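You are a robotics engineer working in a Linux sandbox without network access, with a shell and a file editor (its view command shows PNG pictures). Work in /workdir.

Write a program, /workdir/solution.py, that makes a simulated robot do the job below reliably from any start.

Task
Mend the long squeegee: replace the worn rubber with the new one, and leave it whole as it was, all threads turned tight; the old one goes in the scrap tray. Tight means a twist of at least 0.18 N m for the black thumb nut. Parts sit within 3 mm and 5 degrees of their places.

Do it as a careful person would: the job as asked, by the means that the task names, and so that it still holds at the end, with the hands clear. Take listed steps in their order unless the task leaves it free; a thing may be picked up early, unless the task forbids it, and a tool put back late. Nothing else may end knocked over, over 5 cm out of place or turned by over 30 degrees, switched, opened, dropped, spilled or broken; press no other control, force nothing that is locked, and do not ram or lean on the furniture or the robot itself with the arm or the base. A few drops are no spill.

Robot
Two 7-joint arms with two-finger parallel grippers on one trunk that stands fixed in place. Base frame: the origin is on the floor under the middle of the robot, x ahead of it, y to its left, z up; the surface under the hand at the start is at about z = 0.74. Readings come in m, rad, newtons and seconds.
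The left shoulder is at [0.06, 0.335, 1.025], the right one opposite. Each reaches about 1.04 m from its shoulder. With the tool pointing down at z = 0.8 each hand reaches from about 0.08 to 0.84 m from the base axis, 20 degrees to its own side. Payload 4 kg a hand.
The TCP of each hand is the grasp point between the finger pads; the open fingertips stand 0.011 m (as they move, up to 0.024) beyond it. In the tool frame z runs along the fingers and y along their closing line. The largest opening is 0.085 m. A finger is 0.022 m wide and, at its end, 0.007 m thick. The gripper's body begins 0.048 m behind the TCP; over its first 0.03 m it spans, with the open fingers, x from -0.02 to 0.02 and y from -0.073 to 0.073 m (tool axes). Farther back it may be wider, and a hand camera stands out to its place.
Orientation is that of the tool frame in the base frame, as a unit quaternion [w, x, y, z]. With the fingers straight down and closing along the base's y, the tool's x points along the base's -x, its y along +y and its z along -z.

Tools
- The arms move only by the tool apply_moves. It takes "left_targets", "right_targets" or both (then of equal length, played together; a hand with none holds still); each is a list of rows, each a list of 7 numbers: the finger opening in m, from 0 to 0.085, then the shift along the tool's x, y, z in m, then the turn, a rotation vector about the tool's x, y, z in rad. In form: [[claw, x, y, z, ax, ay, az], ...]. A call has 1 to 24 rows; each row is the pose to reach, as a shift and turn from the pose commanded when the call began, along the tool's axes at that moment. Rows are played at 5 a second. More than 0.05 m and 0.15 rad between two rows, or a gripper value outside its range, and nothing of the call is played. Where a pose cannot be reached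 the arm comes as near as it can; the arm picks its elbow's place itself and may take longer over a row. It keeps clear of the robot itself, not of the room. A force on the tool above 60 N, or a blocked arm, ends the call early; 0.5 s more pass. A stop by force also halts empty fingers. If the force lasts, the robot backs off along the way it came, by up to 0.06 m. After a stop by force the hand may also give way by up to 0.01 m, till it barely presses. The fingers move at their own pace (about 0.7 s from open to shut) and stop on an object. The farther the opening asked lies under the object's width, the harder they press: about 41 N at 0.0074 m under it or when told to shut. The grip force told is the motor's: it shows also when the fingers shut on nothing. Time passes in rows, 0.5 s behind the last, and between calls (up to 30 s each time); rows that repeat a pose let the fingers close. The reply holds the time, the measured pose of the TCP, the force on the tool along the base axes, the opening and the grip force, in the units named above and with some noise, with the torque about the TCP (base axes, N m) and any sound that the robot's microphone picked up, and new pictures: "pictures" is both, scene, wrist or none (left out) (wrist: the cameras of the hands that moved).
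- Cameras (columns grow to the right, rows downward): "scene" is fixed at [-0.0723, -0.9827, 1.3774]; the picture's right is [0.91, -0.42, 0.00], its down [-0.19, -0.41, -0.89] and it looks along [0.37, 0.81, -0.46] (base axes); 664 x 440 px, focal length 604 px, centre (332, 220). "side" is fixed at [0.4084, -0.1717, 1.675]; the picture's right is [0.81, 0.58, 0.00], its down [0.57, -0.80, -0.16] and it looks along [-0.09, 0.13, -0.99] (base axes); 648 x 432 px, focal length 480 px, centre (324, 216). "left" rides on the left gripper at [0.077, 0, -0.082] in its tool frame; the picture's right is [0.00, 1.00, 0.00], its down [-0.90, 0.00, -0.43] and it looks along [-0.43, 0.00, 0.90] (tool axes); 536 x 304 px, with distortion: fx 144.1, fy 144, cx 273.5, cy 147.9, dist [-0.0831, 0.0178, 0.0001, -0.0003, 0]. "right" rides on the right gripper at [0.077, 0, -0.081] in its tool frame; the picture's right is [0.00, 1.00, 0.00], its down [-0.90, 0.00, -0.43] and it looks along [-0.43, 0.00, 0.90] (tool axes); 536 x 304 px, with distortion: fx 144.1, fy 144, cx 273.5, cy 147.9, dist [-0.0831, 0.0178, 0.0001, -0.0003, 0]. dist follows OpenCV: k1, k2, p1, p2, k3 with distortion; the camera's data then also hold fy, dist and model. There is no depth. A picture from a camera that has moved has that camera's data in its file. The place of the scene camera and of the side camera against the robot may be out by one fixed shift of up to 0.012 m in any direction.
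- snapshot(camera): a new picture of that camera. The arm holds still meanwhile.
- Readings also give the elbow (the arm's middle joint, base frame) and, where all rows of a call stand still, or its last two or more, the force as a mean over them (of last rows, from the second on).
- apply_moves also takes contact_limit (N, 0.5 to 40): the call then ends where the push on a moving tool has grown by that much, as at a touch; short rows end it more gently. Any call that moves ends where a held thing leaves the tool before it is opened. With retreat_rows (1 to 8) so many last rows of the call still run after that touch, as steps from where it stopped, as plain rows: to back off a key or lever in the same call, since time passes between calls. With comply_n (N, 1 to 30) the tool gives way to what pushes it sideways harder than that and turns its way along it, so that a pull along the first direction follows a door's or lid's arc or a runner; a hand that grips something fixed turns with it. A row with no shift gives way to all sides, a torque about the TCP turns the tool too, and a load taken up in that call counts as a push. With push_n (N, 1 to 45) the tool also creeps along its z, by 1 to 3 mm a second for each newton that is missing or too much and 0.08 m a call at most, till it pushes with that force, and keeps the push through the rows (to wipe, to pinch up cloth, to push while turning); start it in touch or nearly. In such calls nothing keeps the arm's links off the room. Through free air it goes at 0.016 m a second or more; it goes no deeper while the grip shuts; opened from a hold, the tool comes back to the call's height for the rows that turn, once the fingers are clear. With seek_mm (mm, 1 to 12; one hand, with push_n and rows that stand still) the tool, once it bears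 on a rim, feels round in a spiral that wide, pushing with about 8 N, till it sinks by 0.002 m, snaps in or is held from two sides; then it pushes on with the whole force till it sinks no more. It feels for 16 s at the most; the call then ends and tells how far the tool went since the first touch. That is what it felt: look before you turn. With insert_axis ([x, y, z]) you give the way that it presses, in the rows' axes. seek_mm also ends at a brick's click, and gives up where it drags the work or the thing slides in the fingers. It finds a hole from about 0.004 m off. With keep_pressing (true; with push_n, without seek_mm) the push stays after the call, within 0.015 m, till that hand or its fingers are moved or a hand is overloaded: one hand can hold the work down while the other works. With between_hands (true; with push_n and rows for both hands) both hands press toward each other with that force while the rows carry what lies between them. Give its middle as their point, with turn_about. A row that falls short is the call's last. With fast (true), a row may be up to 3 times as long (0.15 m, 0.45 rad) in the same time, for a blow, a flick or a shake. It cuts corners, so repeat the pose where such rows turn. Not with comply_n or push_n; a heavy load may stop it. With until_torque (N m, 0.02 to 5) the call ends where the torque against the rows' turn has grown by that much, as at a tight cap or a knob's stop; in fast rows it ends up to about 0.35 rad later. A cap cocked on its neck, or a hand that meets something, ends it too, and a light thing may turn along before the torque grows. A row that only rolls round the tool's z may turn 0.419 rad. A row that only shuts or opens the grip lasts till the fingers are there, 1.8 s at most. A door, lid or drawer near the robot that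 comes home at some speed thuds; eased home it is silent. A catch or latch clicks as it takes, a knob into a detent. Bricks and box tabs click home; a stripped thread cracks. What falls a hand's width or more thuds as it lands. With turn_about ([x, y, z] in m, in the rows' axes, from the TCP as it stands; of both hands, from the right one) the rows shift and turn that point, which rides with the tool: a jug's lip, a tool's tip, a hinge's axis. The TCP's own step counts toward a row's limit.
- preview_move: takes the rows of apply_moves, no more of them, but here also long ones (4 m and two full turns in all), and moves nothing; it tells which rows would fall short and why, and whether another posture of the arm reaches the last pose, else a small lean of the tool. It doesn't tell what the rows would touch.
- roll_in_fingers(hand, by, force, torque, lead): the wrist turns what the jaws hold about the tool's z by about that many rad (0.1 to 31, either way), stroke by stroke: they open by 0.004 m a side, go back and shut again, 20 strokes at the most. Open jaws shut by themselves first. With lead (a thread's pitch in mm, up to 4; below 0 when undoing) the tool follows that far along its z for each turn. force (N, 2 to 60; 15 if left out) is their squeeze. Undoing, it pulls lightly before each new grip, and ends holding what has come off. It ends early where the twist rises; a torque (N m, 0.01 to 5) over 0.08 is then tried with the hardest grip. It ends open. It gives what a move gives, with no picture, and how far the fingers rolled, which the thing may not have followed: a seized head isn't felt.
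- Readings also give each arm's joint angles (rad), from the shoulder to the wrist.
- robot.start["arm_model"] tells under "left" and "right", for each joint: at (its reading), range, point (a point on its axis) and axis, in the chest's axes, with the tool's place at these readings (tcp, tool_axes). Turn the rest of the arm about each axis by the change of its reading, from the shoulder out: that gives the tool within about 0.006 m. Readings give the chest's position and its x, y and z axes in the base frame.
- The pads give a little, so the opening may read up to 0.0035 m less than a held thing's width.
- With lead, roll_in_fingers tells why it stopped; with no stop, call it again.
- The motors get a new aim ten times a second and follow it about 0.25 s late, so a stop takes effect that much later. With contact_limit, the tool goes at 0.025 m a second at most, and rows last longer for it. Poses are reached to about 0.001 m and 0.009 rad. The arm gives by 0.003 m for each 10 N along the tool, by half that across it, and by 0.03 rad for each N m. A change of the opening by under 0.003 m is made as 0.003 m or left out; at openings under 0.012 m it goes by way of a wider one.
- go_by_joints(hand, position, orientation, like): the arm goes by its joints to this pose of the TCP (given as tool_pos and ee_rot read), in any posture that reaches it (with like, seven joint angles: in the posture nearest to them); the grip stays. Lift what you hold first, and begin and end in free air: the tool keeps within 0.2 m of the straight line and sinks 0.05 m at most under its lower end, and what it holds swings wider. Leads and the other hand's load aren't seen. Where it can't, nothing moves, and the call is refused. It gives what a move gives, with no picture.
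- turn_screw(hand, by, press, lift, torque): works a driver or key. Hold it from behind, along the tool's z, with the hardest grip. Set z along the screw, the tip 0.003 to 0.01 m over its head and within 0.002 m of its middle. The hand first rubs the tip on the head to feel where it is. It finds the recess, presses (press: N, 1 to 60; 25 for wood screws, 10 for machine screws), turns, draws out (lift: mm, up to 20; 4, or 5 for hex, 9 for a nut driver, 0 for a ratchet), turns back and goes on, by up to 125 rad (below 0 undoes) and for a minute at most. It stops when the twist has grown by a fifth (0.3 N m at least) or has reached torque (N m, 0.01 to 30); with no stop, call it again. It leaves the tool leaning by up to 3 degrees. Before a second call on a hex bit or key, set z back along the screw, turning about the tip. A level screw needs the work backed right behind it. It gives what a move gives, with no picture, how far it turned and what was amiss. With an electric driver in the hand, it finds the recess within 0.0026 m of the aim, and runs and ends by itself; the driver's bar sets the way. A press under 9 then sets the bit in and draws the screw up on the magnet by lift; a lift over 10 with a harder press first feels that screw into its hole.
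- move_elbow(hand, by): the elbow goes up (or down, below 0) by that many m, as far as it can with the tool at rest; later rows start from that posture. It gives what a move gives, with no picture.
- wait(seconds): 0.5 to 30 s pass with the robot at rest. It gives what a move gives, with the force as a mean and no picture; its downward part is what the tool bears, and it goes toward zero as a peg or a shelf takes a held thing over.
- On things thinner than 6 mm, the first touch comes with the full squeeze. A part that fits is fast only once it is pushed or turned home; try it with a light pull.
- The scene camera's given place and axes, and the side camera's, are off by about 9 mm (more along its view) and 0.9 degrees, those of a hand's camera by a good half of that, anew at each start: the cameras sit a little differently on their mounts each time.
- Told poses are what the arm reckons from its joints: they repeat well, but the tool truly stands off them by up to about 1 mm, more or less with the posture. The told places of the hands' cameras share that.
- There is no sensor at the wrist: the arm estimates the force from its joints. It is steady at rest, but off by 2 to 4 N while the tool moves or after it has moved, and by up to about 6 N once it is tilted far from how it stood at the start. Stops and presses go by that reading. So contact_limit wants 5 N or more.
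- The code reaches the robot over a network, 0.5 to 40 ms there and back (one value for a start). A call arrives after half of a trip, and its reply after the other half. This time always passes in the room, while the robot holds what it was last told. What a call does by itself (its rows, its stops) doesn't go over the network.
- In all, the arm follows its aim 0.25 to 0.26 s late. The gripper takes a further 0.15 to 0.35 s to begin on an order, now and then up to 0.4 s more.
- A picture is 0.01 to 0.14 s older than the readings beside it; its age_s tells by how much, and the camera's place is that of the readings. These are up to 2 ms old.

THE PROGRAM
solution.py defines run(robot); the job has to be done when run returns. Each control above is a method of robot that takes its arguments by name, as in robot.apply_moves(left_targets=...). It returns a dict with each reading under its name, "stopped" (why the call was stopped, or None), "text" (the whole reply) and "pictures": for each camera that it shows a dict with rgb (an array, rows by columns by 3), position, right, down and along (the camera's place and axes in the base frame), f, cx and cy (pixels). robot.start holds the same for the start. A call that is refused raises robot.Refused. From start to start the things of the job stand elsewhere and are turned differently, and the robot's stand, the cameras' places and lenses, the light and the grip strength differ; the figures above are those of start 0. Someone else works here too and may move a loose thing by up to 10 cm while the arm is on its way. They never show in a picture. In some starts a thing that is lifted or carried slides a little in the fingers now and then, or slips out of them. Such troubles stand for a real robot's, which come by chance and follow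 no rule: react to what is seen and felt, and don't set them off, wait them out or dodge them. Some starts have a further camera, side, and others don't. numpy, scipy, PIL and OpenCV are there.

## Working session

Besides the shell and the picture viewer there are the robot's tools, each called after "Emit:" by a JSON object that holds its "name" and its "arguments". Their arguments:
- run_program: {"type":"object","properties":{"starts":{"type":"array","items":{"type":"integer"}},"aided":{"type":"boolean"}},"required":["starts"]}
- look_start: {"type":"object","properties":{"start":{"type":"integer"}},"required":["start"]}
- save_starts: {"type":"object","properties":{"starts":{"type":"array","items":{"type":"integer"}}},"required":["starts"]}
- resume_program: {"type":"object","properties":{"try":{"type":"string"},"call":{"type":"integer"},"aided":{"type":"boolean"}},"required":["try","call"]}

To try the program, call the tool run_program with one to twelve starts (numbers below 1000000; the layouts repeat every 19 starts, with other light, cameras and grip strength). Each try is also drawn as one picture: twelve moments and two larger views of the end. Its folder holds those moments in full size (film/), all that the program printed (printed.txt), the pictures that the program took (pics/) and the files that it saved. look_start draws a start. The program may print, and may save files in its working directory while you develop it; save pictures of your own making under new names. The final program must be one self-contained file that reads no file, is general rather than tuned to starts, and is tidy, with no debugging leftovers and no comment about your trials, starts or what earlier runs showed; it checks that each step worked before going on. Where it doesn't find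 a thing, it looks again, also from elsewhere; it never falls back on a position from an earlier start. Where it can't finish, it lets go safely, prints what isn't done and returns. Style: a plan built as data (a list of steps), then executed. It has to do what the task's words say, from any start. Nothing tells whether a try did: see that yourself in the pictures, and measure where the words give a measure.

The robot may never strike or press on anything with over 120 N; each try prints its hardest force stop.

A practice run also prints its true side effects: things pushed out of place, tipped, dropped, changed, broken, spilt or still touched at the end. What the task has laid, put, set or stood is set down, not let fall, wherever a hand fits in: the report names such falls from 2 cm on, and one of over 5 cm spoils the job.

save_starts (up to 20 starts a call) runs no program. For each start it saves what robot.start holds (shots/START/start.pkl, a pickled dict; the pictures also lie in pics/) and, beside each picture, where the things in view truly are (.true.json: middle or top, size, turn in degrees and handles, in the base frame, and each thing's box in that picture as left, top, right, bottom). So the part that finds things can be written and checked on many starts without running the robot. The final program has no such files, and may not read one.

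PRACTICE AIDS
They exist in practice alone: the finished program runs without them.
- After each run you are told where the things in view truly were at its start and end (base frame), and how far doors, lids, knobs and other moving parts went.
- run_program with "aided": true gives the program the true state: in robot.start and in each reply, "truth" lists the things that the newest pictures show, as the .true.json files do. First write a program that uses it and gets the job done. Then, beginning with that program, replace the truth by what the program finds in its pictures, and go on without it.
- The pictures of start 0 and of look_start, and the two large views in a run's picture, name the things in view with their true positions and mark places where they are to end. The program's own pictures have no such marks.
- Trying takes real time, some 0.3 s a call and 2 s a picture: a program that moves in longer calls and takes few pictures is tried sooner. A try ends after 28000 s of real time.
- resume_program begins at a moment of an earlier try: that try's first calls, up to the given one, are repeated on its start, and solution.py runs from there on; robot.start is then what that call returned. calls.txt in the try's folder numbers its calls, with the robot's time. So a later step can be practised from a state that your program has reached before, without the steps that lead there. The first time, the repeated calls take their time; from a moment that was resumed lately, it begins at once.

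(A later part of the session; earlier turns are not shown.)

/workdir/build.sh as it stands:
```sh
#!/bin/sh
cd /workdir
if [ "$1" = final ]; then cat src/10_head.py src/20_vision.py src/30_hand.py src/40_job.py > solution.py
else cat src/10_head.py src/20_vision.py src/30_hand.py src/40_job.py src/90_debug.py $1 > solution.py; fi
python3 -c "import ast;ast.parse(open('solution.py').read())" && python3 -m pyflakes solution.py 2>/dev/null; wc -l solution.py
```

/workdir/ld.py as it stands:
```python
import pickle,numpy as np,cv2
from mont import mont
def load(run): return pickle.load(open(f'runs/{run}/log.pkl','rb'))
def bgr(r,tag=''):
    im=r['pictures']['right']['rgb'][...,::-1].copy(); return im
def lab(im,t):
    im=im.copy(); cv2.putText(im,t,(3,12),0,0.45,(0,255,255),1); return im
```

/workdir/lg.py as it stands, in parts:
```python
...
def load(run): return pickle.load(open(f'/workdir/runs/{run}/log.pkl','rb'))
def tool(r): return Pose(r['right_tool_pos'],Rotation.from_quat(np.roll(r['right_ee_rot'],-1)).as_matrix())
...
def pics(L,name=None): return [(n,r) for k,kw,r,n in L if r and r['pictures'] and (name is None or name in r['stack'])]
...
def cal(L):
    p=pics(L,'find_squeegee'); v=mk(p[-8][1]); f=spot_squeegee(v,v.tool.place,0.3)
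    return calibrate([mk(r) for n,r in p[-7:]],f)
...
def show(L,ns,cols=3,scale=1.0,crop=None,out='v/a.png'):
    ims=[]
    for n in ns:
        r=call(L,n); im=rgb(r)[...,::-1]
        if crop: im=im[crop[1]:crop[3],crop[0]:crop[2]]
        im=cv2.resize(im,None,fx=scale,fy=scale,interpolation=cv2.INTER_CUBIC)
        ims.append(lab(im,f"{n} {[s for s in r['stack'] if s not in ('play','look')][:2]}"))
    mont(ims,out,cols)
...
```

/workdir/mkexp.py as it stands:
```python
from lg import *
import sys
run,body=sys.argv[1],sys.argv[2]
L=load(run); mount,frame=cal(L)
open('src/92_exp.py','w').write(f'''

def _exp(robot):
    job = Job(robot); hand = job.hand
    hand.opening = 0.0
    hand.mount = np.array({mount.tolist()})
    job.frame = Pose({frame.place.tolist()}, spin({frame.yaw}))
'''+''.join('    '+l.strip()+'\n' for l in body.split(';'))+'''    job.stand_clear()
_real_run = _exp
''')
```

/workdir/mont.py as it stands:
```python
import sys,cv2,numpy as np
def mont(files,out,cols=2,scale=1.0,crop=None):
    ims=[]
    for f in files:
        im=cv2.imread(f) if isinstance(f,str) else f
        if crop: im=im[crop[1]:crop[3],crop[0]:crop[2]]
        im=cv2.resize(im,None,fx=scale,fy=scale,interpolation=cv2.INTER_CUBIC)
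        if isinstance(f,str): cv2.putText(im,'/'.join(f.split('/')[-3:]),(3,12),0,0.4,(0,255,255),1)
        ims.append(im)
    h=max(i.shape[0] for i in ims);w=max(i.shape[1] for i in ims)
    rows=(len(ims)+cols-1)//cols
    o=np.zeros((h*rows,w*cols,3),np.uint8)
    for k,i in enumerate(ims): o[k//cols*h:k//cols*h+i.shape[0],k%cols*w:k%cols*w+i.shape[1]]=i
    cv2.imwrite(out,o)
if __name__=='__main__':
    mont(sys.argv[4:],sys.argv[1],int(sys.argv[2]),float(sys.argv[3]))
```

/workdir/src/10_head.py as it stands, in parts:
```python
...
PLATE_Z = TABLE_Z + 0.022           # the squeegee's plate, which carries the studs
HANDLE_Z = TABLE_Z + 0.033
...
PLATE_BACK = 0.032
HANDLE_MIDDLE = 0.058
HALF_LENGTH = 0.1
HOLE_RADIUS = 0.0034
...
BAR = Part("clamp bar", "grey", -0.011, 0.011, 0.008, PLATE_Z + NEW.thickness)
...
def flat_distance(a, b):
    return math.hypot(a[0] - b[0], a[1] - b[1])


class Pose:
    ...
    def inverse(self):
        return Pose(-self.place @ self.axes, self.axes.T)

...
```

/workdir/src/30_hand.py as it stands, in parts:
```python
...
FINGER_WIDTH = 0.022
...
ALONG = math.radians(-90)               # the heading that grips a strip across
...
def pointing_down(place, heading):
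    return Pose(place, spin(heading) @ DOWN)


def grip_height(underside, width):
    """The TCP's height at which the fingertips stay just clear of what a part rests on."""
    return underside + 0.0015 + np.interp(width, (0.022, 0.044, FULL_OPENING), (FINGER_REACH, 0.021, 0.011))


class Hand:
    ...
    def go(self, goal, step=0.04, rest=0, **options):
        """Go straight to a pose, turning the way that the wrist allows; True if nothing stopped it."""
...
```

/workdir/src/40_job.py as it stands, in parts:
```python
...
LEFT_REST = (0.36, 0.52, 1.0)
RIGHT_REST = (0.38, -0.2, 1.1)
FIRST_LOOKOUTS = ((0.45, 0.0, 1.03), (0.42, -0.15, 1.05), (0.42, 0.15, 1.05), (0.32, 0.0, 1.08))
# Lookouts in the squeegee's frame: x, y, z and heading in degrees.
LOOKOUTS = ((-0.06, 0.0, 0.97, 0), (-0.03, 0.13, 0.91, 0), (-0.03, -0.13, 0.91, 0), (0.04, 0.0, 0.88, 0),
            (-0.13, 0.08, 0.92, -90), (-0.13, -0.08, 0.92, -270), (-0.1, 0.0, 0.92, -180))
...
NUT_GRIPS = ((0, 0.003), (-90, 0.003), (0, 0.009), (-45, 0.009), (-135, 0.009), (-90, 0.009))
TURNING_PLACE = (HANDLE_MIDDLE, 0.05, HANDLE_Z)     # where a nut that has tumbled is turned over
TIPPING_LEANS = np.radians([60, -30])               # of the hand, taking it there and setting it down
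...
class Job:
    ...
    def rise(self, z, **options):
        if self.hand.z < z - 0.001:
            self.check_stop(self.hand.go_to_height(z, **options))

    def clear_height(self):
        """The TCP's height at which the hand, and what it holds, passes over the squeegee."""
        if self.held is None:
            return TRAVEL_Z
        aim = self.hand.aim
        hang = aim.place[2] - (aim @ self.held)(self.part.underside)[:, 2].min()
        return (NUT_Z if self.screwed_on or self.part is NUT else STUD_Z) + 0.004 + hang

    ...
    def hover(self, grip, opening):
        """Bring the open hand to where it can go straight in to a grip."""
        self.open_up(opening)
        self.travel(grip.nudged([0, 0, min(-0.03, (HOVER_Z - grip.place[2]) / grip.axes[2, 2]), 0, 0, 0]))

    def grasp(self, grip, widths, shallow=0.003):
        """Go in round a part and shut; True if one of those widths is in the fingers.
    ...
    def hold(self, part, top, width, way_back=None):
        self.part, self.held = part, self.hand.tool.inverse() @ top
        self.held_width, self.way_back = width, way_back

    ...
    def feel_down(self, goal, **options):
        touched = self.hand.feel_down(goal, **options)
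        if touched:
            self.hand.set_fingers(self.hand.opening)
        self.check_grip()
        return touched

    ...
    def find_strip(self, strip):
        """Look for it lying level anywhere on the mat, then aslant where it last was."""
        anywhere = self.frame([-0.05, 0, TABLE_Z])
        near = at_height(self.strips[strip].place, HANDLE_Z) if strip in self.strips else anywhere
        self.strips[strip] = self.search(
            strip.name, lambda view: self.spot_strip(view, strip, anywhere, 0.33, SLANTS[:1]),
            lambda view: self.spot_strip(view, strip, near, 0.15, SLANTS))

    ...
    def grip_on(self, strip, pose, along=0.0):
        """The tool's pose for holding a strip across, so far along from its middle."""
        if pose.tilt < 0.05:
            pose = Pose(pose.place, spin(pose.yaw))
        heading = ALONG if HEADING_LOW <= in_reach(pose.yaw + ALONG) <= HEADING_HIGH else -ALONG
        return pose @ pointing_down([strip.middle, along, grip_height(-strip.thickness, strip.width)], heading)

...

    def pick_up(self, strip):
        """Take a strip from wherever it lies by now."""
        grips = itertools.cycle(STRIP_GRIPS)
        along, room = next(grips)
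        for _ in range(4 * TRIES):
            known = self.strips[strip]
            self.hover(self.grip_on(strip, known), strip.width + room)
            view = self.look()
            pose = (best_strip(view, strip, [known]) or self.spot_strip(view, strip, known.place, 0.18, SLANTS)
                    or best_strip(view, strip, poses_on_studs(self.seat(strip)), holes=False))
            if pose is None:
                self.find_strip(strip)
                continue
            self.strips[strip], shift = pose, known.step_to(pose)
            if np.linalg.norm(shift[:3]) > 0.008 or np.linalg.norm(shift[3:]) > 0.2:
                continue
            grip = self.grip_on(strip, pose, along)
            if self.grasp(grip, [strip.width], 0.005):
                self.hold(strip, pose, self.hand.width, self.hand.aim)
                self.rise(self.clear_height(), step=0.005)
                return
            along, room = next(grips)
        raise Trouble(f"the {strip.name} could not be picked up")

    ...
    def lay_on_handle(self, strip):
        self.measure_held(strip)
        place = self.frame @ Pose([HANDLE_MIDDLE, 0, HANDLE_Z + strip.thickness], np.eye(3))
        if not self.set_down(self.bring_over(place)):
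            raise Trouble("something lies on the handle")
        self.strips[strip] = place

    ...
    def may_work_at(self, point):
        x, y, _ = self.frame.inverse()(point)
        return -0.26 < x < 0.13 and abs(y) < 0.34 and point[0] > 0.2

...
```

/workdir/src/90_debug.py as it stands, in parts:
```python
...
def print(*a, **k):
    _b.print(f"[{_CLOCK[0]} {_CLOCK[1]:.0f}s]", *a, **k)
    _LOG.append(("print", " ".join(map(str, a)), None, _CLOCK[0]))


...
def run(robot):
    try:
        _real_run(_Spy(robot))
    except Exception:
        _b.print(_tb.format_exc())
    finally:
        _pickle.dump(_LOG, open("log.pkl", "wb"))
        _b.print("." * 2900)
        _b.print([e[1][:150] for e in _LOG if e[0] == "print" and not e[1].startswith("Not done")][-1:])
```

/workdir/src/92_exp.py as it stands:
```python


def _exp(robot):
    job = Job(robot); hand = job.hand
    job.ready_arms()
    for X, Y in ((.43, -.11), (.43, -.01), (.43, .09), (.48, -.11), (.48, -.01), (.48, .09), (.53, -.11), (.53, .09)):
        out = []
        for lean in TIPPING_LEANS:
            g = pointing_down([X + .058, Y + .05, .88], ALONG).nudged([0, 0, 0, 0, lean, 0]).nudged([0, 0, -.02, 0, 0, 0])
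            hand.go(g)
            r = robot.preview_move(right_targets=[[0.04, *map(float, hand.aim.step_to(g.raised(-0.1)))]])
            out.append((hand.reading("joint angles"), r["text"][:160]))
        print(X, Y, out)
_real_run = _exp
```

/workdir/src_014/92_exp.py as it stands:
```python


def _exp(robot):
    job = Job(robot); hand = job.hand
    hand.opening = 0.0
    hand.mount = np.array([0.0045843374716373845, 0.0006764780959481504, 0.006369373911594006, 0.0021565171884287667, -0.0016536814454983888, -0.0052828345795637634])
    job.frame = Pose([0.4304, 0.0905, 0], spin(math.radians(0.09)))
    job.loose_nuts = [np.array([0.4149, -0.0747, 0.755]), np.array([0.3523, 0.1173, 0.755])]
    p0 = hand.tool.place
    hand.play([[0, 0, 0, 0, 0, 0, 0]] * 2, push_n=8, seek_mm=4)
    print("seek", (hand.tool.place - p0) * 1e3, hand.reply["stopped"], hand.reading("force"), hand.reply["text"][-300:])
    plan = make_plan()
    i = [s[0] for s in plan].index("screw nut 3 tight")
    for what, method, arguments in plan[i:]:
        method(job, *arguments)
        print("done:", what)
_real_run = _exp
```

Emit:
{"name": "run_program", "arguments": {"starts": [23], "aided": true}}

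```text
start 23: the program ran to its end; ended at 59 s after 36 calls; force stops 0; side effects: none; picture: runs/023_start23/film.png
truly, at the start (base frame, m): new rubber middle [0.409, 0.2, 0.744], turned -164.0 degrees; clamp bar middle [0.43, -0.01, 0.775], turned -90.0 degrees; black thumb nut middle [0.43, 0.06, 0.786], turned -90.0 degrees; black thumb nut middle [0.43, -0.01, 0.786], turned -90.0 degrees; black thumb nut middle [0.43, -0.08, 0.786], turned -90.0 degrees; worn rubber middle [0.419, -0.01, 0.766], turned -90.0 degrees; scrap top [0.285, -0.109, 0.744], turned -87.0 degrees; long squeegee middle [0.463, -0.01, 0.768], turned -90.0 degrees; green bundle middle [0.415, -0.35, 0.748], turned 0.0 degrees; scrap tray middle [0.285, -0.109, 0.752], turned -87.0 degrees; yellow mesh panel middle [0.465, 0.363, 0.75], turned 0.0 degrees; red frame clip middle [0.324, 0.365, 0.748], turned -90.0 degrees; orange bundle middle [0.415, -0.425, 0.748], turned 0.0 degrees; squeegee leaflet middle [0.705, -0.043, 0.873], turned -82.0 degrees; red frame clip middle [0.256, 0.365, 0.748], turned -90.0 degrees; red frame clip middle [0.324, 0.425, 0.748], turned -90.0 degrees
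truly, at the end (base frame, m): new rubber middle [0.409, 0.2, 0.744], turned -164.0 degrees; clamp bar middle [0.43, -0.01, 0.775], turned -90.0 degrees; black thumb nut middle [0.43, 0.06, 0.786], turned -90.0 degrees; black thumb nut middle [0.43, -0.01, 0.786], turned -90.0 degrees; black thumb nut middle [0.43, -0.08, 0.786], turned -90.0 degrees; worn rubber middle [0.419, -0.01, 0.766], turned -90.0 degrees; scrap top [0.285, -0.109, 0.744], turned -87.0 degrees; squeegee leaflet middle [0.705, -0.043, 0.873], turned -82.0 degrees; long squeegee middle [0.463, -0.01, 0.768], turned -90.0 degrees; corner pin middle [0.285, 0.519, 0.76], turned -90.0 degrees; corner pin middle [0.285, 0.563, 0.76], turned -90.0 degrees; red frame clip middle [0.324, 0.425, 0.748], turned -90.0 degrees; red frame clip middle [0.256, 0.425, 0.748], turned -90.0 degrees; yellow mesh panel middle [0.465, 0.363, 0.75], turned 0.0 degrees; red frame clip middle [0.324, 0.365, 0.748], turned -90.0 degrees; red frame clip middle [0.256, 0.365, 0.748], turned -90.0 degrees
................................................................................................................................................................................................................................................................................................................................................................................................................................................................................................................................................................................................................................................................................................................................................................................................................................................................................................................................................................................................................................................................................................................................................................................................................................................................................................................................................................................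........................................................................................................................................................................................................................................................................................................................................................................................................................................................................................................................................................................................................................................................................................................................................................................................................................................................................................................................................................................................................................................................
["   ! apply_moves ['_exp'] None [('right hand out of reach, approached as far as the arm can', 'row 10 (row 10: joint 4 at its end (1 is at the shoulde"]
```

```bash
cd /workdir && grep -a -v '^\.\.\.' runs/023_start23/printed.txt | cut -c1-420 | head -30; python3 - <<'E'
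import pickle,glob
f=glob.glob('/workdir/shots/*/start.pkl')[0]; d=pickle.load(open(f,'rb'))
print([j['range'] for j in d['arm_model']['right']['joints']] if 'joints' in d['arm_model']['right'] else d['arm_model']['right'])
E
```

```text
[7 10s]    ! preview_move [] None [('every row is in reach', '')]
[9 14s]    ! preview_move [] None [('every row is in reach', '')]
[9 14s] 0.43 -0.11 [([-0.6, 1.016, -0.902, 1.904, -0.628, 0.559, 2.131], 'every row is in reach'), ([0.815, 0.873, 0.058, 1.119, 0.319, 1.529, 0.723], 'every row is in reach')]
[11 17s]    ! preview_move [] None [('every row is in reach', '')]
[13 20s]    ! preview_move [] None [('every row is in reach', '')]
[13 20s] 0.43 -0.01 [([-0.419, 1.098, -1.025, 1.874, -0.559, 0.326, 1.958], 'every row is in reach'), ([0.932, 1.094, 0.131, 0.642, 0.23, 1.803, 0.733], 'every row is in reach')]
[15 23s]    ! preview_move [] None [('every row is in reach', '')]
[16 26s]    ! apply_moves ['_exp'] None [('right hand out of reach, approached as far as the arm can', 'row 12 (row 12: the arm is stretched; short by 0.002 m and 0.087 rad)')]
[17 26s]    ! preview_move [] None [('right hand would fall short', 'row 1 (row 1: joint 4, 5, 6 at its end (1 is at the shoulder); short by 0.061 m and 0.157 rad; no clear posture reaches the last pose from here; it does with the tool turned by [0.524, 0.0, 0.0] rad about the base axes)')]
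[17 26s] 0.43 0.09 [([-0.185, 1.134, -1.04, 1.77, -0.515, 0.194, 1.808], 'every row is in reach'), ([0.939, 1.274, 0.126, 0.154, 0.091, 1.96, 0.709], 'right hand would fall short: row 1 (row 1: joint 4, 5, 6 at its end (1 is at the shoulder); short by 0.061 m and 0.157 rad; no clear posture reaches the last po')]
[19 30s]    ! preview_move [] None [('every row is in reach', '')]
[21 33s]    ! preview_move [] None [('every row is in reach', '')]
[21 33s] 0.48 -0.11 [([-0.506, 1.011, -0.789, 1.733, -0.665, 0.691, 2.122], 'every row is in reach'), ([0.782, 0.974, 0.119, 0.913, 0.298, 1.611, 0.831], 'every row is in reach')]
[23 36s]    ! preview_move [] None [('every row is in reach', '')]
[25 40s]    ! preview_move [] None [('every row is in reach', '')]
[25 40s] 0.48 -0.01 [([-0.34, 1.07, -0.894, 1.7, -0.62, 0.492, 1.976], 'every row is in reach'), ([0.859, 1.271, 0.175, 0.244, 0.22, 1.997, 0.85], 'every row is in reach')]
[27 43s]    ! preview_move [] None [('every row is in reach', '')]
[28 46s]    ! apply_moves ['_exp'] None [('right hand out of reach, approached as far as the arm can', 'row 11 (row 11: joint 4 at its end (1 is at the shoulder); short by 0.002 m and 0.087 rad)')]
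[29 46s]    ! preview_move [] None [('right hand would fall short', 'row 1 (row 1: joint 4 at its end (1 is at the shoulder); short by 0.094 m and 0.332 rad; no clear posture reaches the last pose from here; it does with the tool turned by [0.524, 0.0, 0.0] rad about the base axes)')]
[29 46s] 0.48 0.09 [([-0.129, 1.112, -0.916, 1.595, -0.599, 0.374, 1.857], 'every row is in reach'), ([0.84, 1.312, 0.145, 0.035, -0.007, 1.929, 0.777], 'right hand would fall short: row 1 (row 1: joint 4 at its end (1 is at the shoulder); short by 0.094 m and 0.332 rad; no clear posture reaches the last pose fro')]
[31 49s]    ! preview_move [] None [('every row is in reach', '')]
[33 53s]    ! preview_move [] None [('every row is in reach', '')]
[33 53s] 0.53 -0.11 [([-0.396, 1.014, -0.653, 1.55, -0.709, 0.829, 2.101], 'every row is in reach'), ([0.74, 1.087, 0.19, 0.663, 0.25, 1.709, 0.946], 'every row is in reach')]
[35 56s]    ! preview_move [] None [('every row is in reach', '')]
[36 59s]    ! apply_moves ['_exp'] None [('right hand out of reach, approached as far as the arm can', 'row 10 (row 10: joint 4 at its end (1 is at the shoulder); short by 0.004 m and 0.122 rad)')]
Traceback (most recent call last):
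  File "solution.py", line 1553, in run
    _real_run(_Spy(robot))
    ~~~~~~~~~^^^^^^^^^^^^^
  File "solution.py", line 1569, in _exp
{'at': [1.95739, -0.64385, 1.3083, 1.66958, 0.61924, 1.64654, 2.48675], 'range': [[-3.05433, 3.05433], [-2.19911, 2.19911], [-3.05433, 3.05433], [0.03491, 2.53073], [-3.05433, 3.05433], [-2.04204, 2.04204], [-3.05433, 3.05433]], 'point': [[0.06, -0.33, -0.1284], [0.065, -0.328, 0.0], [0.1185, -0.4425, 0.1683], [0.1627, -0.5555, 0.3402], [0.324, -0.4248, 0.3598], [0.4075, -0.3602, 0.3678], [0.4074, -0.3598, 0.2004]], 'axis': [[0.0, 0.0, 1.0], [-0.9262, -0.3771, 0.0], [-0.2263, 0.5559, -0.7998], [-0.5316, 0.6176, 0.5797], [-0.7899, -0.6085, -0.0761], [-0.6104, 0.7921, 0.0012], [0.0003, -0.0012, 1.0]], 'slides': [False, False, False, False, False, False, False], 'tcp': [0.4073, -0.3596, 0.0583], 'tool_axes': [[-1.0, -0.0016, 0.0003], [-0.0016, 1.0, 0.0012], [-0.0003, 0.0012, -1.0]]}
```

```bash
cd /workdir && cat > t28.py <<'E'
from lg import *
import os
rows=[]
for run in sorted(os.listdir('runs')):
    if run[:3] not in('014','016') or not os.path.exists(f'runs/{run}/log.pkl'): continue
    L=[e for e in load(run) if e[2]]
    sq=[tool(r).place for k,kw,r,n in L if 'unscrew' in r['stack']]
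    g=[tool(r) for k,kw,r,n in L if 'fit_new_rubber' in r['stack'] and 'grasp' in r['stack'] and 'set_fingers' in r['stack']]
    h=[tool(r) for k,kw,r,n in L if 'fit_new_rubber' in r['stack'] and 'pick_up' in r['stack'] and r['pictures']]
    j4=min((r['right_joint angles'][3],n,r['stack'][-3:-1]) for k,kw,r,n in L)
    if g: print(run[-2:],int(run[-2:])%19,'sq',np.round(sq[len(sq)//2][:2],2),'new',np.round(g[0].place[:2],3),'moved %.0f'%(1e3*flat_distance(g[0].place,h[0].place)),'dist %.3f'%flat_distance(g[0].place,(0.06,-0.335)),'yaw %.0f'%math.degrees(g[0].yaw),j4)
E
python3 t28.py | cut -c1-200
```

```text
20 1 sq [ 0.48 -0.06] new [0.351 0.143] moved 0 dist 0.560 yaw 115 (1.182, 334, ['travel', 'pick_up_nut'])
21 2 sq [ 0.43 -0.11] new [0.359 0.095] moved 2 dist 0.524 yaw 2 (1.229, 7, ['look', 'look'])
22 3 sq [ 0.48 -0.11] new [ 0.358 -0.011] moved 68 dist 0.440 yaw -121 (1.223, 6, ['go', 'move'])
23 4 sq [ 0.43 -0.01] new [0.41  0.199] moved 1 dist 0.639 yaw -164 (0.986, 290, ['pick_up', 'carry_strip'])
24 5 sq [ 0.48 -0.06] new [0.288 0.128] moved 95 dist 0.517 yaw 96 (1.196, 344, ['travel', 'pick_up_nut'])
26 7 sq [ 0.43 -0.01] new [0.307 0.178] moved 1 dist 0.569 yaw -86 (1.159, 341, ['travel', 'pick_up_nut'])
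27 8 sq [ 0.53 -0.01] new [0.417 0.13 ] moved 1 dist 0.586 yaw 129 (0.792, 358, ['travel', 'pick_up_nut'])
29 10 sq [ 0.43 -0.01] new [0.307 0.223] moved 76 dist 0.610 yaw -101 (0.997, 230, ['lift_off', 'carry_strip'])
30 11 sq [ 0.53 -0.06] new [0.399 0.131] moved 1 dist 0.576 yaw -129 (1.145, 11, ['look', 'look_from'])
31 12 sq [ 0.48 -0.01] new [0.418 0.194] moved 1 dist 0.639 yaw -133 (0.998, 267, ['pick_up', 'carry_strip'])
32 13 sq [ 0.48 -0.11] new [0.382 0.06 ] moved 1 dist 0.509 yaw -90 (1.157, 327, ['hover_over_nut', 'take_parked_nut'])
33 14 sq [0.43 0.09] new [0.326 0.256] moved 1 dist 0.648 yaw -97 (0.646, 217, ['lift_off', 'carry_strip'])
34 15 sq [ 0.48 -0.06] new [0.35  0.151] moved 1 dist 0.566 yaw -70 (1.22, 6, ['go', 'move'])
35 16 sq [ 0.48 -0.06] new [0.453 0.162] moved 0 dist 0.634 yaw 166 (1.026, 272, ['pick_up', 'carry_strip'])
36 17 sq [ 0.43 -0.06] new [0.328 0.127] moved 2 dist 0.534 yaw -97 (1.227, 7, ['look', 'look'])
37 18 sq [ 0.48 -0.06] new [0.341 0.16 ] moved 1 dist 0.569 yaw 89 (1.222, 6, ['go', 'move'])
38 0 sq [ 0.48 -0.06] new [0.341 0.086] moved 0 dist 0.507 yaw -96 (1.227, 7, ['look', 'look'])
39 1 sq [ 0.48 -0.06] new [0.351 0.142] moved 1 dist 0.559 yaw 115 (1.227, 7, ['look', 'look'])
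40 2 sq [ 0.43 -0.11] new [0.358 0.095] moved 2 dist 0.523 yaw 2 (1.23, 6, ['go', 'move'])
41 3 sq [ 0.48 -0.11] new [0.376 0.055] moved 1 dist 0.502 yaw -121 (1.229, 6, ['go', 'move'])
42 4 sq [ 0.43 -0.01] new [0.41 0.2 ] moved 2 dist 0.639 yaw -164 (1.004, 282, ['pick_up', 'carry_strip'])
43 5 sq [ 0.48 -0.06] new [0.382 0.15 ] moved 2 dist 0.582 yaw 96 (1.19, 343, ['hover_over_nut', 'take_parked_nut'])
```

```bash
cd /workdir && cat > t29.py <<'E'
from lg import *
for run in ('022_start26','022_start29','022_start39'):
    L=load(run); mount,frame=cal(L)
    d=[n for k,kw,r,n in L if k=='print' and 'DROP clamp' in kw][0]
    last=None
    for n,r in pics(L):
        if n>d:
            t=[(np.round(frame.inverse()(x['centre'])*1e3).tolist(),x['tilt'],x['yaw'],x['foot_top_z']) for x in r['truth'] if 'clamp bar' in x['name']]
            if t and t!=last: print(run[-2:],n,t); last=t
    g=[(n,np.round(frame.inverse()(tool(r).place)*1e3).astype(int).tolist(),round(math.degrees(tool(r).tilt)),r['right_width']) for k,kw,r,n in L if r and n>d and 'grasp' in r['stack'] and 'feel_down' in r['stack']]
    print(d,g[:8:2])
    f=[(n,r['right_force'][2],round(tool(r).place[2]*1e3)) for k,kw,r,n in L if r and d-5<n<=d+1]; print(f)
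show(L,[n for n,r in pics(L) if n>d][:4],cols=2)
E
python3 t29.py | cut -c1-260 | head -40
```

```text
26 243 [([22.0, 0.0, 771.0], 152, -89.0, [0.762, 0.779])]
26 314 [([22.0, 0.0, 771.0], 152, -90.0, [0.762, 0.779])]
26 336 [([22.0, 0.0, 771.0], 153, -90.0, [0.762, 0.779])]
237 [(249, [41, 0, 804], 28, 0.036), (262, [40, -1, 803], 28, 0.0276), (274, [38, 39, 803], 29, 0.0281), (288, [39, -40, 803], 28, 0.0281)]
[(233, 0.9, 795), (234, -3.5, 816), (235, -3.6, 816), (236, -1.8, 816), (237, -1.6, 816), (238, -1.6, 816)]
29 246 [([17.0, -0.0, 772.0], 142, -90.0, [0.762, 0.782])]
240 [(278, [40, 0, 805], 36, 0.036), (292, [39, 0, 803], 36, 0.0279), (304, [39, 40, 803], 36, 0.0279), (313, [40, -40, 803], 37, 0.0279)]
[(236, -0.5, 795), (237, -1.4, 817), (238, -1.1, 816), (239, 2.3, 816), (240, 2.0, 816), (241, 2.1, 816)]
39 324 [([23.0, 1.0, 766.0], 0, -90.0, [0.762, 0.77])]
39 417 [([22.0, 1.0, 766.0], 0, -90.0, [0.762, 0.77])]
318 [(358, [22, 0, 810], 0, 0.0363), (410, [24, -1, 806], 0, 0.0281), (434, [22, 40, 796], 0, 0.0288), (444, [23, -40, 796], 0, 0.0288)]
[(314, 1.2, 795), (315, -2.1, 817), (316, -2.1, 816), (317, 0.9, 817), (318, 1.0, 817), (319, 0.9, 816)]
```

View /workdir/v/a.png

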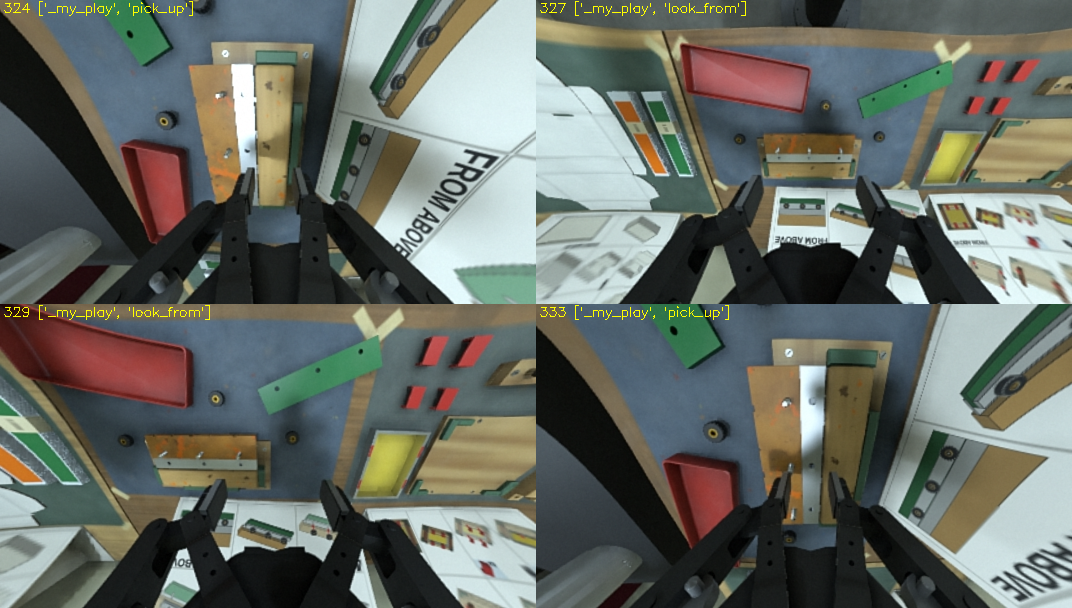

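```bash
cd /workdir && python3 - <<'E'
p='src/40_job.py'; s=open(p).read()
def cut(a,b,new):
    global s
    i=s.index(a); j=s.index(b,i); s=s[:i]+new+s[j:]
def rep(a,b):
    global s
    assert s.count(a)==1,(a,s.count(a)); s=s.replace(a,b)
rep("TURNING_PLACE = (HANDLE_MIDDLE, 0.05, HANDLE_Z)     #","TURNING_PLACE = (HANDLE_MIDDLE, -0.07, HANDLE_Z)    #")
rep("RIGHT_REST = (0.38, -0.2, 1.1)\n","RIGHT_REST = (0.38, -0.2, 1.1)\nRIGHT_SHOULDER = (0.06, -0.335)\nREACH = 0.71                        # from there, with the fingers down\n")
rep("return -0.26 < x < 0.13 and abs(y) < 0.34 and point[0] > 0.2","return -0.26 < x < 0.13 and abs(y) < 0.34 and point[0] > 0.2 and flat_distance(point, RIGHT_SHOULDER) < REACH")
rep('''    def pick_up(self, strip):''','''    def shove_bar(self, y):
        """Push the bar, whose middle is at y, along the groove till its end stands out."""
        start, end = (pointing_down(self.frame([sum(GROOVE) / 2, HALF_LENGTH + FINGER_WIDTH / 2 + middle,
                                                grip_height(PLATE_Z, 0.0)]), self.frame.yaw + ALONG)
                      for middle in (y + 0.008, -SHOVE))
        self.hover(start, 0.0)
        if not self.feel_down(start, step=0.004, limit=9):
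            self.hand.go(end, step=0.005, contact_limit=20)
            self.strips[BAR].place -= (SHOVE + y) * self.frame.axes[:, 1]

    def pick_up(self, strip):''')
rep('''            grip = self.grip_on(strip, pose, along)
            if self.grasp(grip, [strip.width], 0.005):
                self.hold(strip, pose, self.hand.width, self.hand.aim)
                self.rise(self.clear_height(), step=0.005)
                return
            along, room = next(grips)
''','''            x, y, z = self.frame.inverse()(pose.place)
            sunk = strip is BAR and GROOVE[0] < x < GROOVE[1] and abs(y) < HALF_LENGTH and z < HANDLE_Z + 0.005
            if sunk and y > 0.01 - SHOVE:
                self.shove_bar(y)
            elif self.grasp(self.grip_on(strip, pose, -0.085 if sunk else along), [strip.width], 0.005):
                self.hold(strip, pose, self.hand.width, self.hand.aim)
                self.rise(self.clear_height(), step=0.005)
                if not sunk:
                    return
                self.lay_on_handle(strip)
            else:
                along, room = next(grips)
''')
rep("TURNING_PLACE = (","SHOVE = 0.05                        # how far the bar is pushed along if it has fallen into the groove\nTURNING_PLACE = (")
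open(p,'w').write(s)
p='src/10_head.py'; s=open(p).read()
rep("HANDLE_MIDDLE = 0.058\n","GROOVE = (0.012, 0.043)             # between the rubber and the handle\nHANDLE_MIDDLE = 0.058\n")
open(p,'w').write(s)
E
python3 mkexp.py 022_start39 'job.screwed_on = set(); job.strips[BAR] = job.frame @ Pose([0.058, 0, 0.8], np.eye(3)); job.carry_strip(BAR, job.pick_up, job.lay_on_studs); print("laid")' && sed -i 's/_b.print("." \* 2900)/_b.print("." * 10)/' src/90_debug.py && ./build.sh src/92_exp.py
```

```text
1592 solution.py
```

Emit:
{"name": "resume_program", "arguments": {"try": "022_start39", "call": 319, "aided": true}}

```text
start 39: the program ran to its end; ended at 904 s after 188 calls; force stops 0; side effects: none; picture: runs/024_start39/film.png
truly, at the start (base frame, m): new rubber middle [0.351, 0.142, 0.744], turned 115.0 degrees; clamp bar middle [0.48, -0.06, 0.775], turned -90.0 degrees; black thumb nut middle [0.48, 0.01, 0.786], turned -90.0 degrees; black thumb nut middle [0.48, -0.06, 0.786], turned -90.0 degrees; black thumb nut middle [0.48, -0.13, 0.786], turned -90.0 degrees; worn rubber middle [0.469, -0.06, 0.766], turned -90.0 degrees; scrap top [0.336, -0.185, 0.744], turned -100.0 degrees; long squeegee middle [0.513, -0.06, 0.768], turned -90.0 degrees; squeegee leaflet middle [0.716, 0.055, 0.873], turned -92.0 degrees; green bundle middle [0.465, -0.4, 0.748], turned 0.0 degrees; scrap tray middle [0.336, -0.185, 0.752], turned -100.0 degrees; orange bundle middle [0.465, -0.475, 0.748], turned 0.0 degrees; yellow mesh panel middle [0.515, 0.313, 0.75], turned 0.0 degrees; red frame clip middle [0.374, 0.315, 0.748], turned -90.0 degrees; red frame clip middle [0.306, 0.315, 0.748], turned -90.0 degrees; red frame clip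 middle [0.374, 0.375, 0.748], turned -90.0 degrees
truly, at the end (base frame, m): new rubber middle [0.351, 0.142, 0.744], turned 115.0 degrees; clamp bar middle [0.504, -0.064, 0.766], turned -90.0 degrees; black thumb nut middle [0.456, 0.105, 0.747], turned -35.0 degrees; black thumb nut middle [0.388, -0.026, 0.747], turned -126.0 degrees; black thumb nut middle [0.465, -0.225, 0.747], turned -132.0 degrees; worn rubber middle [0.469, -0.06, 0.766], turned -90.0 degrees; scrap top [0.336, -0.185, 0.744], turned -100.0 degrees; long squeegee middle [0.514, -0.06, 0.768], turned -90.0 degrees; corner pin middle [0.335, 0.513, 0.76], turned -90.0 degrees; corner pin middle [0.335, 0.469, 0.76], turned -90.0 degrees; scrap tray middle [0.336, -0.185, 0.752], turned -100.0 degrees; red frame clip middle [0.374, 0.375, 0.748], turned -90.0 degrees; red frame clip middle [0.306, 0.375, 0.748], turned -90.0 degrees; red frame clip middle [0.374, 0.315, 0.748], turned -90.0 degrees; red frame clip middle [0.306, 0.315, 0.748], turned -90.0 degrees; long frame bar middle [0.507, 0.69, 0.75], turned 0.0 degrees
truly, parts that move: white sample box left side turns from 90 (shut) to 0 (open) degrees: 0 at the start, 0 to 0 on the way, 0 at the end; white sample box left front ear turns from 90 (shut) to 0 (open) degrees: -0 at the start, -0 to -0 on the way, -0 at the end
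Traceback (most recent call last):
  File "solution.py", line 1573, in run
    _real_run(_Spy(robot))
    ~~~~~~~~~^^^^^^^^^^^^^
  File "solution.py", line 1589, in _exp
    job.carry_strip(BAR, job.pick_up, job.lay_on_studs)
    ~~~~~~~~~~~~~~~^^^^^^^^^^^^^^^^^^^^^^^^^^^^^^^^^^^^
  File "solution.py", line 1113, in carry_strip
    take(strip)
    ~~~~^^^^^^^
  File "solution.py", line 1086, in pick_up
    raise Trouble(f"the {strip.name} could not be picked up")
<run_path>.Trouble: the clamp bar could not be picked up

..........
[]
```

```bash
cd /workdir && cat > t30.py <<'E'
from lg import *
import sys
L=load(sys.argv[1]); mount,frame=cal(load(sys.argv[2]))
c=0
for k,kw,r,n in L:
    if k=='print': print('  #',kw[:150]); continue
    t=tool(r); st=[s for s in r['stack'] if s not in('play','go','go_to_height')][:2]
    if r['pictures'] or 'shove_bar' in r['stack'] or 'grasp' in r['stack'] and 'settle_at' not in r['stack']:
        c+=1
        if c<int(sys.argv[3]): print(n,'/'.join(st),np.round(frame.inverse()(t.place)*1e3,1),r['right_force'],r['right_width'],(r['stopped'] or '')[:30],[(np.round(frame.inverse()(x['centre'])*1e3).tolist(),x['tilt']) for x in r.get('truth') or [] if 'clamp bar' in x['name']] if r['pictures'] else '')
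E
python3 t30.py 024_start39 022_start39 40
```

```text
5 look/look [ 58.2  -0.1 846.2] [-2.0, -1.0, -0.3] 0.0361  [([23.0, 1.0, 766.0], 0)]
8 look/look [-59.6   0.3 970.1] [-1.0, 0.2, 0.3] 0.0851  [([23.0, 1.0, 766.0], 0)]
10 look/look [-30.5 129.8 909.6] [-0.6, -0.4, -0.7] 0.0851  [([23.0, 1.0, 766.0], 0)]
14 look/look [ 21.5   0.2 818.1] [0.0, 0.4, 0.2] 0.0363  [([23.0, 1.0, 766.0], 0)]
15 rise/open_up [ 21.3   0.  829.8] [-2.0, -2.2, 0.4] 0.0363  
16 set_fingers/open_up [ 21.3   0.  829.9] [-1.5, -2.3, 0.1] 0.0  
17 move/travel [ 27.6 119.6 829.9] [-0.2, -0.9, 1.1] 0.0  
18 move/travel [ 27.9 119.3 816.9] [-1.7, -2.5, 1.7] 0.0  
19 feel_down/feel_down [ 27.8 118.7 785.4] [-2.1, -1.8, -0.1] 0.0  
20 shove_bar/pick_up [ 26.6 106.9 786.8] [-0.4, 1.4, -1.3] 0.0 stopped in row 7 (right hand): 
26 look/look [ 22.9 -50.1 817.1] [0.0, -1.4, -0.8] 0.0361  [([24.0, -3.0, 766.0], 0)]
30 look/look [-59.9   0.4 969.9] [-0.5, -1.4, -0.6] 0.0851  [([24.0, -3.0, 766.0], 0)]
32 look/look [-30.2 130.4 909.3] [-0.7, -2.1, -0.2] 0.0851  [([24.0, -3.0, 766.0], 0)]
36 look/look [ 22.9  -4.6 817.6] [-1.3, -0.6, 0.5] 0.0363  [([24.0, -3.0, 766.0], 0)]
40 look/look [-59.4   0.3 970.3] [-0.9, -1.0, -0.8] 0.0851  [([24.0, -3.0, 766.0], 0)]
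44 look/look [ 22.9  -4.  815.5] [-0.8, -0.1, 0.9] 0.0357  [([24.0, -3.0, 766.0], 0)]
48 look/look [-60.4   0.3 970. ] [-1.1, -1.9, -0.6] 0.0851  [([24.0, -3.0, 766.0], 0)]
50 look/look [-29.8 130.1 909.4] [-0.5, -1.7, 0.6] 0.0851  [([24.0, -3.0, 766.0], 0)]
54 look/look [ 22.4  -3.5 817.8] [-0.7, -0.9, 1.2] 0.0361  [([24.0, -3.0, 766.0], 0)]
58 look/look [-60.4   0.2 969.7] [-0.9, 0.4, -0.7] 0.0851  [([24.0, -3.0, 766.0], 0)]
60 look/look [-31.  129.7 909.2] [-1.9, -1.5, -0.3] 0.0851  [([24.0, -3.0, 766.0], 0)]
64 look/look [ 22.2  -3.8 817.1] [-1.3, -2.3, 0.8] 0.0361  [([24.0, -3.0, 766.0], 0)]
68 look/look [-60.3   0.2 970. ] [-1.2, -1.5, -0.7] 0.0851  [([24.0, -3.0, 766.0], 0)]
70 look/look [-30.4 129.8 909.3] [-1.1, -2.1, 1.2] 0.0851  [([24.0, -3.0, 766.0], 0)]
74 look/look [ 22.5  -4.6 817.1] [-0.4, -0.2, 0.8] 0.0368  [([24.0, -3.0, 766.0], 0)]
78 look/look [-59.8  -0.3 969.5] [-1.0, 0.8, 1.3] 0.0849  [([24.0, -3.0, 766.0], 0)]
82 look/look [ 22.5  -5.4 816.1] [-0.4, 0.6, -0.2] 0.0363  [([24.0, -3.0, 766.0], 0)]
86 look/look [-59.9   0.5 969.9] [-0.6, -2.0, 0.1] 0.0851  [([24.0, -3.0, 766.0], 0)]
88 look/look [-30.  129.3 910.4] [0.1, -0.5, 2.1] 0.0851  [([24.0, -3.0, 766.0], 0)]
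92 look/look [ 22.9  -3.6 817.7] [-0.6, -1.0, -1.3] 0.0361  [([24.0, -3.0, 766.0], 0)]
96 look/look [-60.2  -0.2 969.6] [-1.5, -1.0, -1.6] 0.0851  [([24.0, -3.0, 766.0], 0)]
98 look/look [-30.8 130.2 910. ] [-1.6, -1.0, 0.3] 0.0851  [([24.0, -3.0, 766.0], 0)]
102 look/look [ 23.1  -4.6 817.5] [-0.9, -1.3, 1.1] 0.0357  [([24.0, -3.0, 766.0], 0)]
106 look/look [-60.2  -0.8 969.5] [-1.1, -1.1, 0.1] 0.0849  [([24.0, -3.0, 766.0], 0)]
108 look/look [-30.5 130.3 910.4] [-0.8, -0.8, 0.4] 0.0849  [([24.0, -3.0, 766.0], 0)]
112 look/look [ 23.7  -3.7 816.9] [-0.4, -0.6, -1.4] 0.0363  [([24.0, -3.0, 766.0], 0)]
116 look/look [-60.3  -0.2 969.7] [-1.0, -0.6, 0.5] 0.0851  [([24.0, -3.0, 766.0], 0)]
118 look/look [-31.  129.4 909.3] [-0.5, -1.3, 1.5] 0.0851  [([24.0, -3.0, 766.0], 0)]
122 look/look [ 22.9  -4.7 816.9] [-0.3, -2.2, 1.4] 0.0357  [([24.0, -3.0, 766.0], 0)]
```

```bash
cd /workdir && python3 - <<'E'
p='src/40_job.py'; s=open(p).read()
def rep(a,b):
    global s
    assert s.count(a)==1,(a,s.count(a)); s=s.replace(a,b)
rep('''                self.find_strip(strip)
                continue
            self.strips[strip], shift''','''                self.find_strip(strip)
                pose = self.strips[strip]
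                self.hover(self.grip_on(strip, pose), strip.width + room)
            self.strips[strip], shift''')
rep("self.frame([sum(GROOVE) / 2, HALF","self.frame([GROOVE_MIDDLE, HALF")
rep("sunk = strip is BAR and GROOVE[0] < x < GROOVE[1] and abs(y) < HALF_LENGTH and z < HANDLE_Z + 0.005","sunk = strip is BAR and abs(x - GROOVE_MIDDLE) < 0.012 and abs(y) < HALF_LENGTH and z < HANDLE_Z + 0.005")
open(p,'w').write(s)
p='src/10_head.py'; s=open(p).read()
rep("GROOVE = (0.012, 0.043)             #","GROOVE_MIDDLE = 0.023               #")
open(p,'w').write(s)
E
./build.sh src/92_exp.py
```

```text
1593 solution.py
```

Emit:
{"name": "resume_program", "arguments": {"try": "022_start39", "call": 319, "aided": true}}

```text
start 39: the program ran to its end; ended at 729 s after 92 calls; force stops 0; side effects: none; picture: runs/025_start39/film.png
truly, at the start (base frame, m): new rubber middle [0.351, 0.142, 0.744], turned 115.0 degrees; clamp bar middle [0.48, -0.06, 0.775], turned -90.0 degrees; black thumb nut middle [0.48, 0.01, 0.786], turned -90.0 degrees; black thumb nut middle [0.48, -0.06, 0.786], turned -90.0 degrees; black thumb nut middle [0.48, -0.13, 0.786], turned -90.0 degrees; worn rubber middle [0.469, -0.06, 0.766], turned -90.0 degrees; scrap top [0.336, -0.185, 0.744], turned -100.0 degrees; long squeegee middle [0.513, -0.06, 0.768], turned -90.0 degrees; squeegee leaflet middle [0.716, 0.055, 0.873], turned -92.0 degrees; green bundle middle [0.465, -0.4, 0.748], turned 0.0 degrees; scrap tray middle [0.336, -0.185, 0.752], turned -100.0 degrees; orange bundle middle [0.465, -0.475, 0.748], turned 0.0 degrees; yellow mesh panel middle [0.515, 0.313, 0.75], turned 0.0 degrees; red frame clip middle [0.374, 0.315, 0.748], turned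 -90.0 degrees; red frame clip middle [0.306, 0.315, 0.748], turned -90.0 degrees; red frame clip middle [0.374, 0.375, 0.748], turned -90.0 degrees
truly, at the end (base frame, m): new rubber middle [0.351, 0.142, 0.744], turned 115.0 degrees; clamp bar middle [0.481, -0.06, 0.775], turned -90.0 degrees; black thumb nut middle [0.456, 0.105, 0.747], turned -35.0 degrees; black thumb nut middle [0.388, -0.026, 0.747], turned -126.0 degrees; black thumb nut middle [0.465, -0.225, 0.747], turned -132.0 degrees; worn rubber middle [0.468, -0.061, 0.766], turned -90.0 degrees; scrap top [0.336, -0.185, 0.744], turned -100.0 degrees; corner pin middle [0.335, 0.513, 0.76], turned -90.0 degrees; corner pin middle [0.335, 0.469, 0.76], turned -90.0 degrees; red frame clip middle [0.374, 0.375, 0.748], turned -90.0 degrees; red frame clip middle [0.306, 0.375, 0.748], turned -90.0 degrees; red frame clip middle [0.374, 0.315, 0.748], turned -90.0 degrees; red frame clip middle [0.306, 0.315, 0.748], turned -90.0 degrees; long frame bar middle [0.507, 0.69, 0.75], turned 0.0 degrees; short frame bar middle [0.357, 0.75, 0.75], turned -90.0 degrees; short frame bar middle [0.305, 0.75, 0.75], turned -90.0 degrees
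[90 725s] laid
..........
['laid']
```

```bash
cd /workdir && python3 t30.py 025_start39 022_start39 40; python3 mkexp.py 022_start29 'job.screwed_on = set(); job.strips[BAR] = job.frame @ Pose([0.058, 0, 0.8], np.eye(3)); job.carry_strip(BAR, job.pick_up, job.lay_on_studs); print("laid")' && ./build.sh src/92_exp.py
```

```text
5 look/look [ 58.2  -0.1 846.2] [-2.0, -1.0, -0.3] 0.0361  [([23.0, 1.0, 766.0], 0)]
8 look/look [-59.6  -0.1 970. ] [-1.6, 0.1, -0.7] 0.0851  [([23.0, 1.0, 766.0], 0)]
10 look/look [-30.3 130.5 910.2] [-1.7, -1.5, -0.6] 0.0851  [([23.0, 1.0, 766.0], 0)]
18 look/look [ 21.5   1.6 819.1] [-2.2, -2.0, 1.0] 0.0363  [([23.0, 1.0, 766.0], 0)]
22 look/look [-60.1   0.4 969.8] [-1.0, -0.5, -0.7] 0.0851  [([23.0, 1.0, 766.0], 0)]
26 rise/open_up [ 22.   -0.4 830. ] [-1.3, -1.0, -0.2] 0.0361  
27 set_fingers/open_up [ 22.1  -0.5 829.9] [-1.3, -0.9, -0.1] 0.0  
28 move/travel [ 23.8 118.7 829.5] [-1.7, -2.0, 0.5] 0.0  
29 move/travel [ 23.2 117.9 816.5] [-1.2, -0.8, 2.1] 0.0  
30 feel_down/feel_down [ 23.1 118.2 785.6] [-1.3, 0.4, 1.8] 0.0  
31 shove_bar/pick_up [ 23.1  61.  786.1] [-1.9, -1.9, 0.5] 0.0  
37 look/look [ 22.4 -50.2 817.1] [0.5, -0.7, 0.1] 0.0361  [([23.0, -49.0, 766.0], 0)]
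41 look/look [-59.4  -0.2 969.5] [-1.7, -0.7, 0.9] 0.0851  [([23.0, -49.0, 766.0], 0)]
51 feel_down/grasp [  21.7 -135.5  787.5] [0.3, -1.9, 0.8] 0.0357  
55 set_fingers/grasp [  22.3 -136.3  787. ] [-0.7, 0.4, 0.8] 0.0221  
57 look/look [  22.5 -136.   816.8] [-1.1, -1.0, -1.0] 0.0221  [([22.0, -49.0, 795.0], 0)]
68 look/look [ 58.6  -0.1 827.4] [-0.6, -0.3, -0.3] 0.0361  [([58.0, 0.0, 777.0], 0)]
70 feel_down/grasp [ 57.9   0.6 798.1] [-0.5, -2.2, 0.7] 0.0361  
72 set_fingers/grasp [ 57.9   0.6 798.2] [-0.4, -2.3, 0.6] 0.0221  
75 look/look [ -0.3   0.2 816.4] [-0.8, -0.5, -1.0] 0.0221  [([0.0, 1.0, 795.0], 0)]
90 look/look [ -0.2   0.  825.1] [-2.1, 0.0, 2.2] 0.0336  [([1.0, 1.0, 775.0], 0)]
  # laid
1593 solution.py
```

Emit:
{"name": "resume_program", "arguments": {"try": "022_start29", "call": 241, "aided": true}}

```text
start 29: the program ran to its end; ended at 602 s after 97 calls; force stops 0; side effects: none; picture: runs/026_start29/film.png
truly, at the start (base frame, m): new rubber middle [0.32, 0.147, 0.744], turned 79.0 degrees; clamp bar middle [0.43, -0.01, 0.775], turned -90.0 degrees; black thumb nut middle [0.43, 0.06, 0.786], turned -90.0 degrees; black thumb nut middle [0.43, -0.01, 0.786], turned -90.0 degrees; black thumb nut middle [0.43, -0.08, 0.786], turned -90.0 degrees; worn rubber middle [0.419, -0.01, 0.766], turned -90.0 degrees; scrap top [0.299, -0.106, 0.744], turned -101.0 degrees; long squeegee middle [0.463, -0.01, 0.768], turned -90.0 degrees; green bundle middle [0.415, -0.35, 0.748], turned 0.0 degrees; squeegee leaflet middle [0.717, 0.043, 0.873], turned -100.0 degrees; scrap tray middle [0.299, -0.106, 0.752], turned -101.0 degrees; yellow mesh panel middle [0.465, 0.363, 0.75], turned 0.0 degrees; orange bundle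 middle [0.415, -0.425, 0.748], turned 0.0 degrees; red frame clip middle [0.324, 0.365, 0.748], turned -90.0 degrees; red frame clip middle [0.256, 0.365, 0.748], turned -90.0 degrees; red frame clip middle [0.324, 0.425, 0.748], turned -90.0 degrees
truly, at the end (base frame, m): new rubber middle [0.32, 0.147, 0.744], turned 79.0 degrees; clamp bar middle [0.43, -0.01, 0.775], turned -90.0 degrees; black thumb nut middle [0.433, 0.182, 0.747], turned -122.0 degrees; black thumb nut middle [0.389, 0.149, 0.747], turned -129.0 degrees; black thumb nut middle [0.415, -0.175, 0.747], turned -127.0 degrees; worn rubber middle [0.418, -0.011, 0.766], turned -90.0 degrees; scrap top [0.299, -0.106, 0.744], turned -101.0 degrees; corner pin middle [0.285, 0.519, 0.76], turned -90.0 degrees; corner pin middle [0.285, 0.563, 0.76], turned -90.0 degrees; red frame clip middle [0.324, 0.425, 0.748], turned -90.0 degrees; red frame clip middle [0.256, 0.425, 0.748], turned -90.0 degrees; red frame clip middle [0.324, 0.365, 0.748], turned -90.0 degrees; red frame clip middle [0.256, 0.365, 0.748], turned -90.0 degrees; yellow mesh panel middle [0.465, 0.363, 0.75], turned 0.0 degrees; long frame bar middle [0.457, 0.74, 0.75], turned 0.0 degrees; silkscreen leaflet middle [0.694, 0.575, 0.873], turned -90.0 degrees
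truly, parts that move: white sample box left back ear turns from 90 (shut) to 0 (open) degrees: 0 at the start, 0 to 0 on the way, 0 at the end
[95 598s] laid
..........
['laid']
```

```bash
cd /workdir && sed -i 's/_b.print("." \* 10)/_b.print("." * 2900)/' src/90_debug.py && ./build.sh && cat > summ.sh <<'E'
#!/bin/sh
for d in runs/$1_start*; do echo "== $d $(grep -a -o 'tight with [0-9.]*' $d/printed.txt | cut -d' ' -f3 | tr '\n' ' ')"; grep -a -v -E '^\.\.\.|Done:|^\[.[A-Z ]|Not done|tight with' $d/printed.txt | sed 's/apply_moves//; s/the right tool went since the first touch/seek/' | cut -c1-170 | head -${2:-10}; done
E
chmod +x summ.sh
```

```text
1580 solution.py
```

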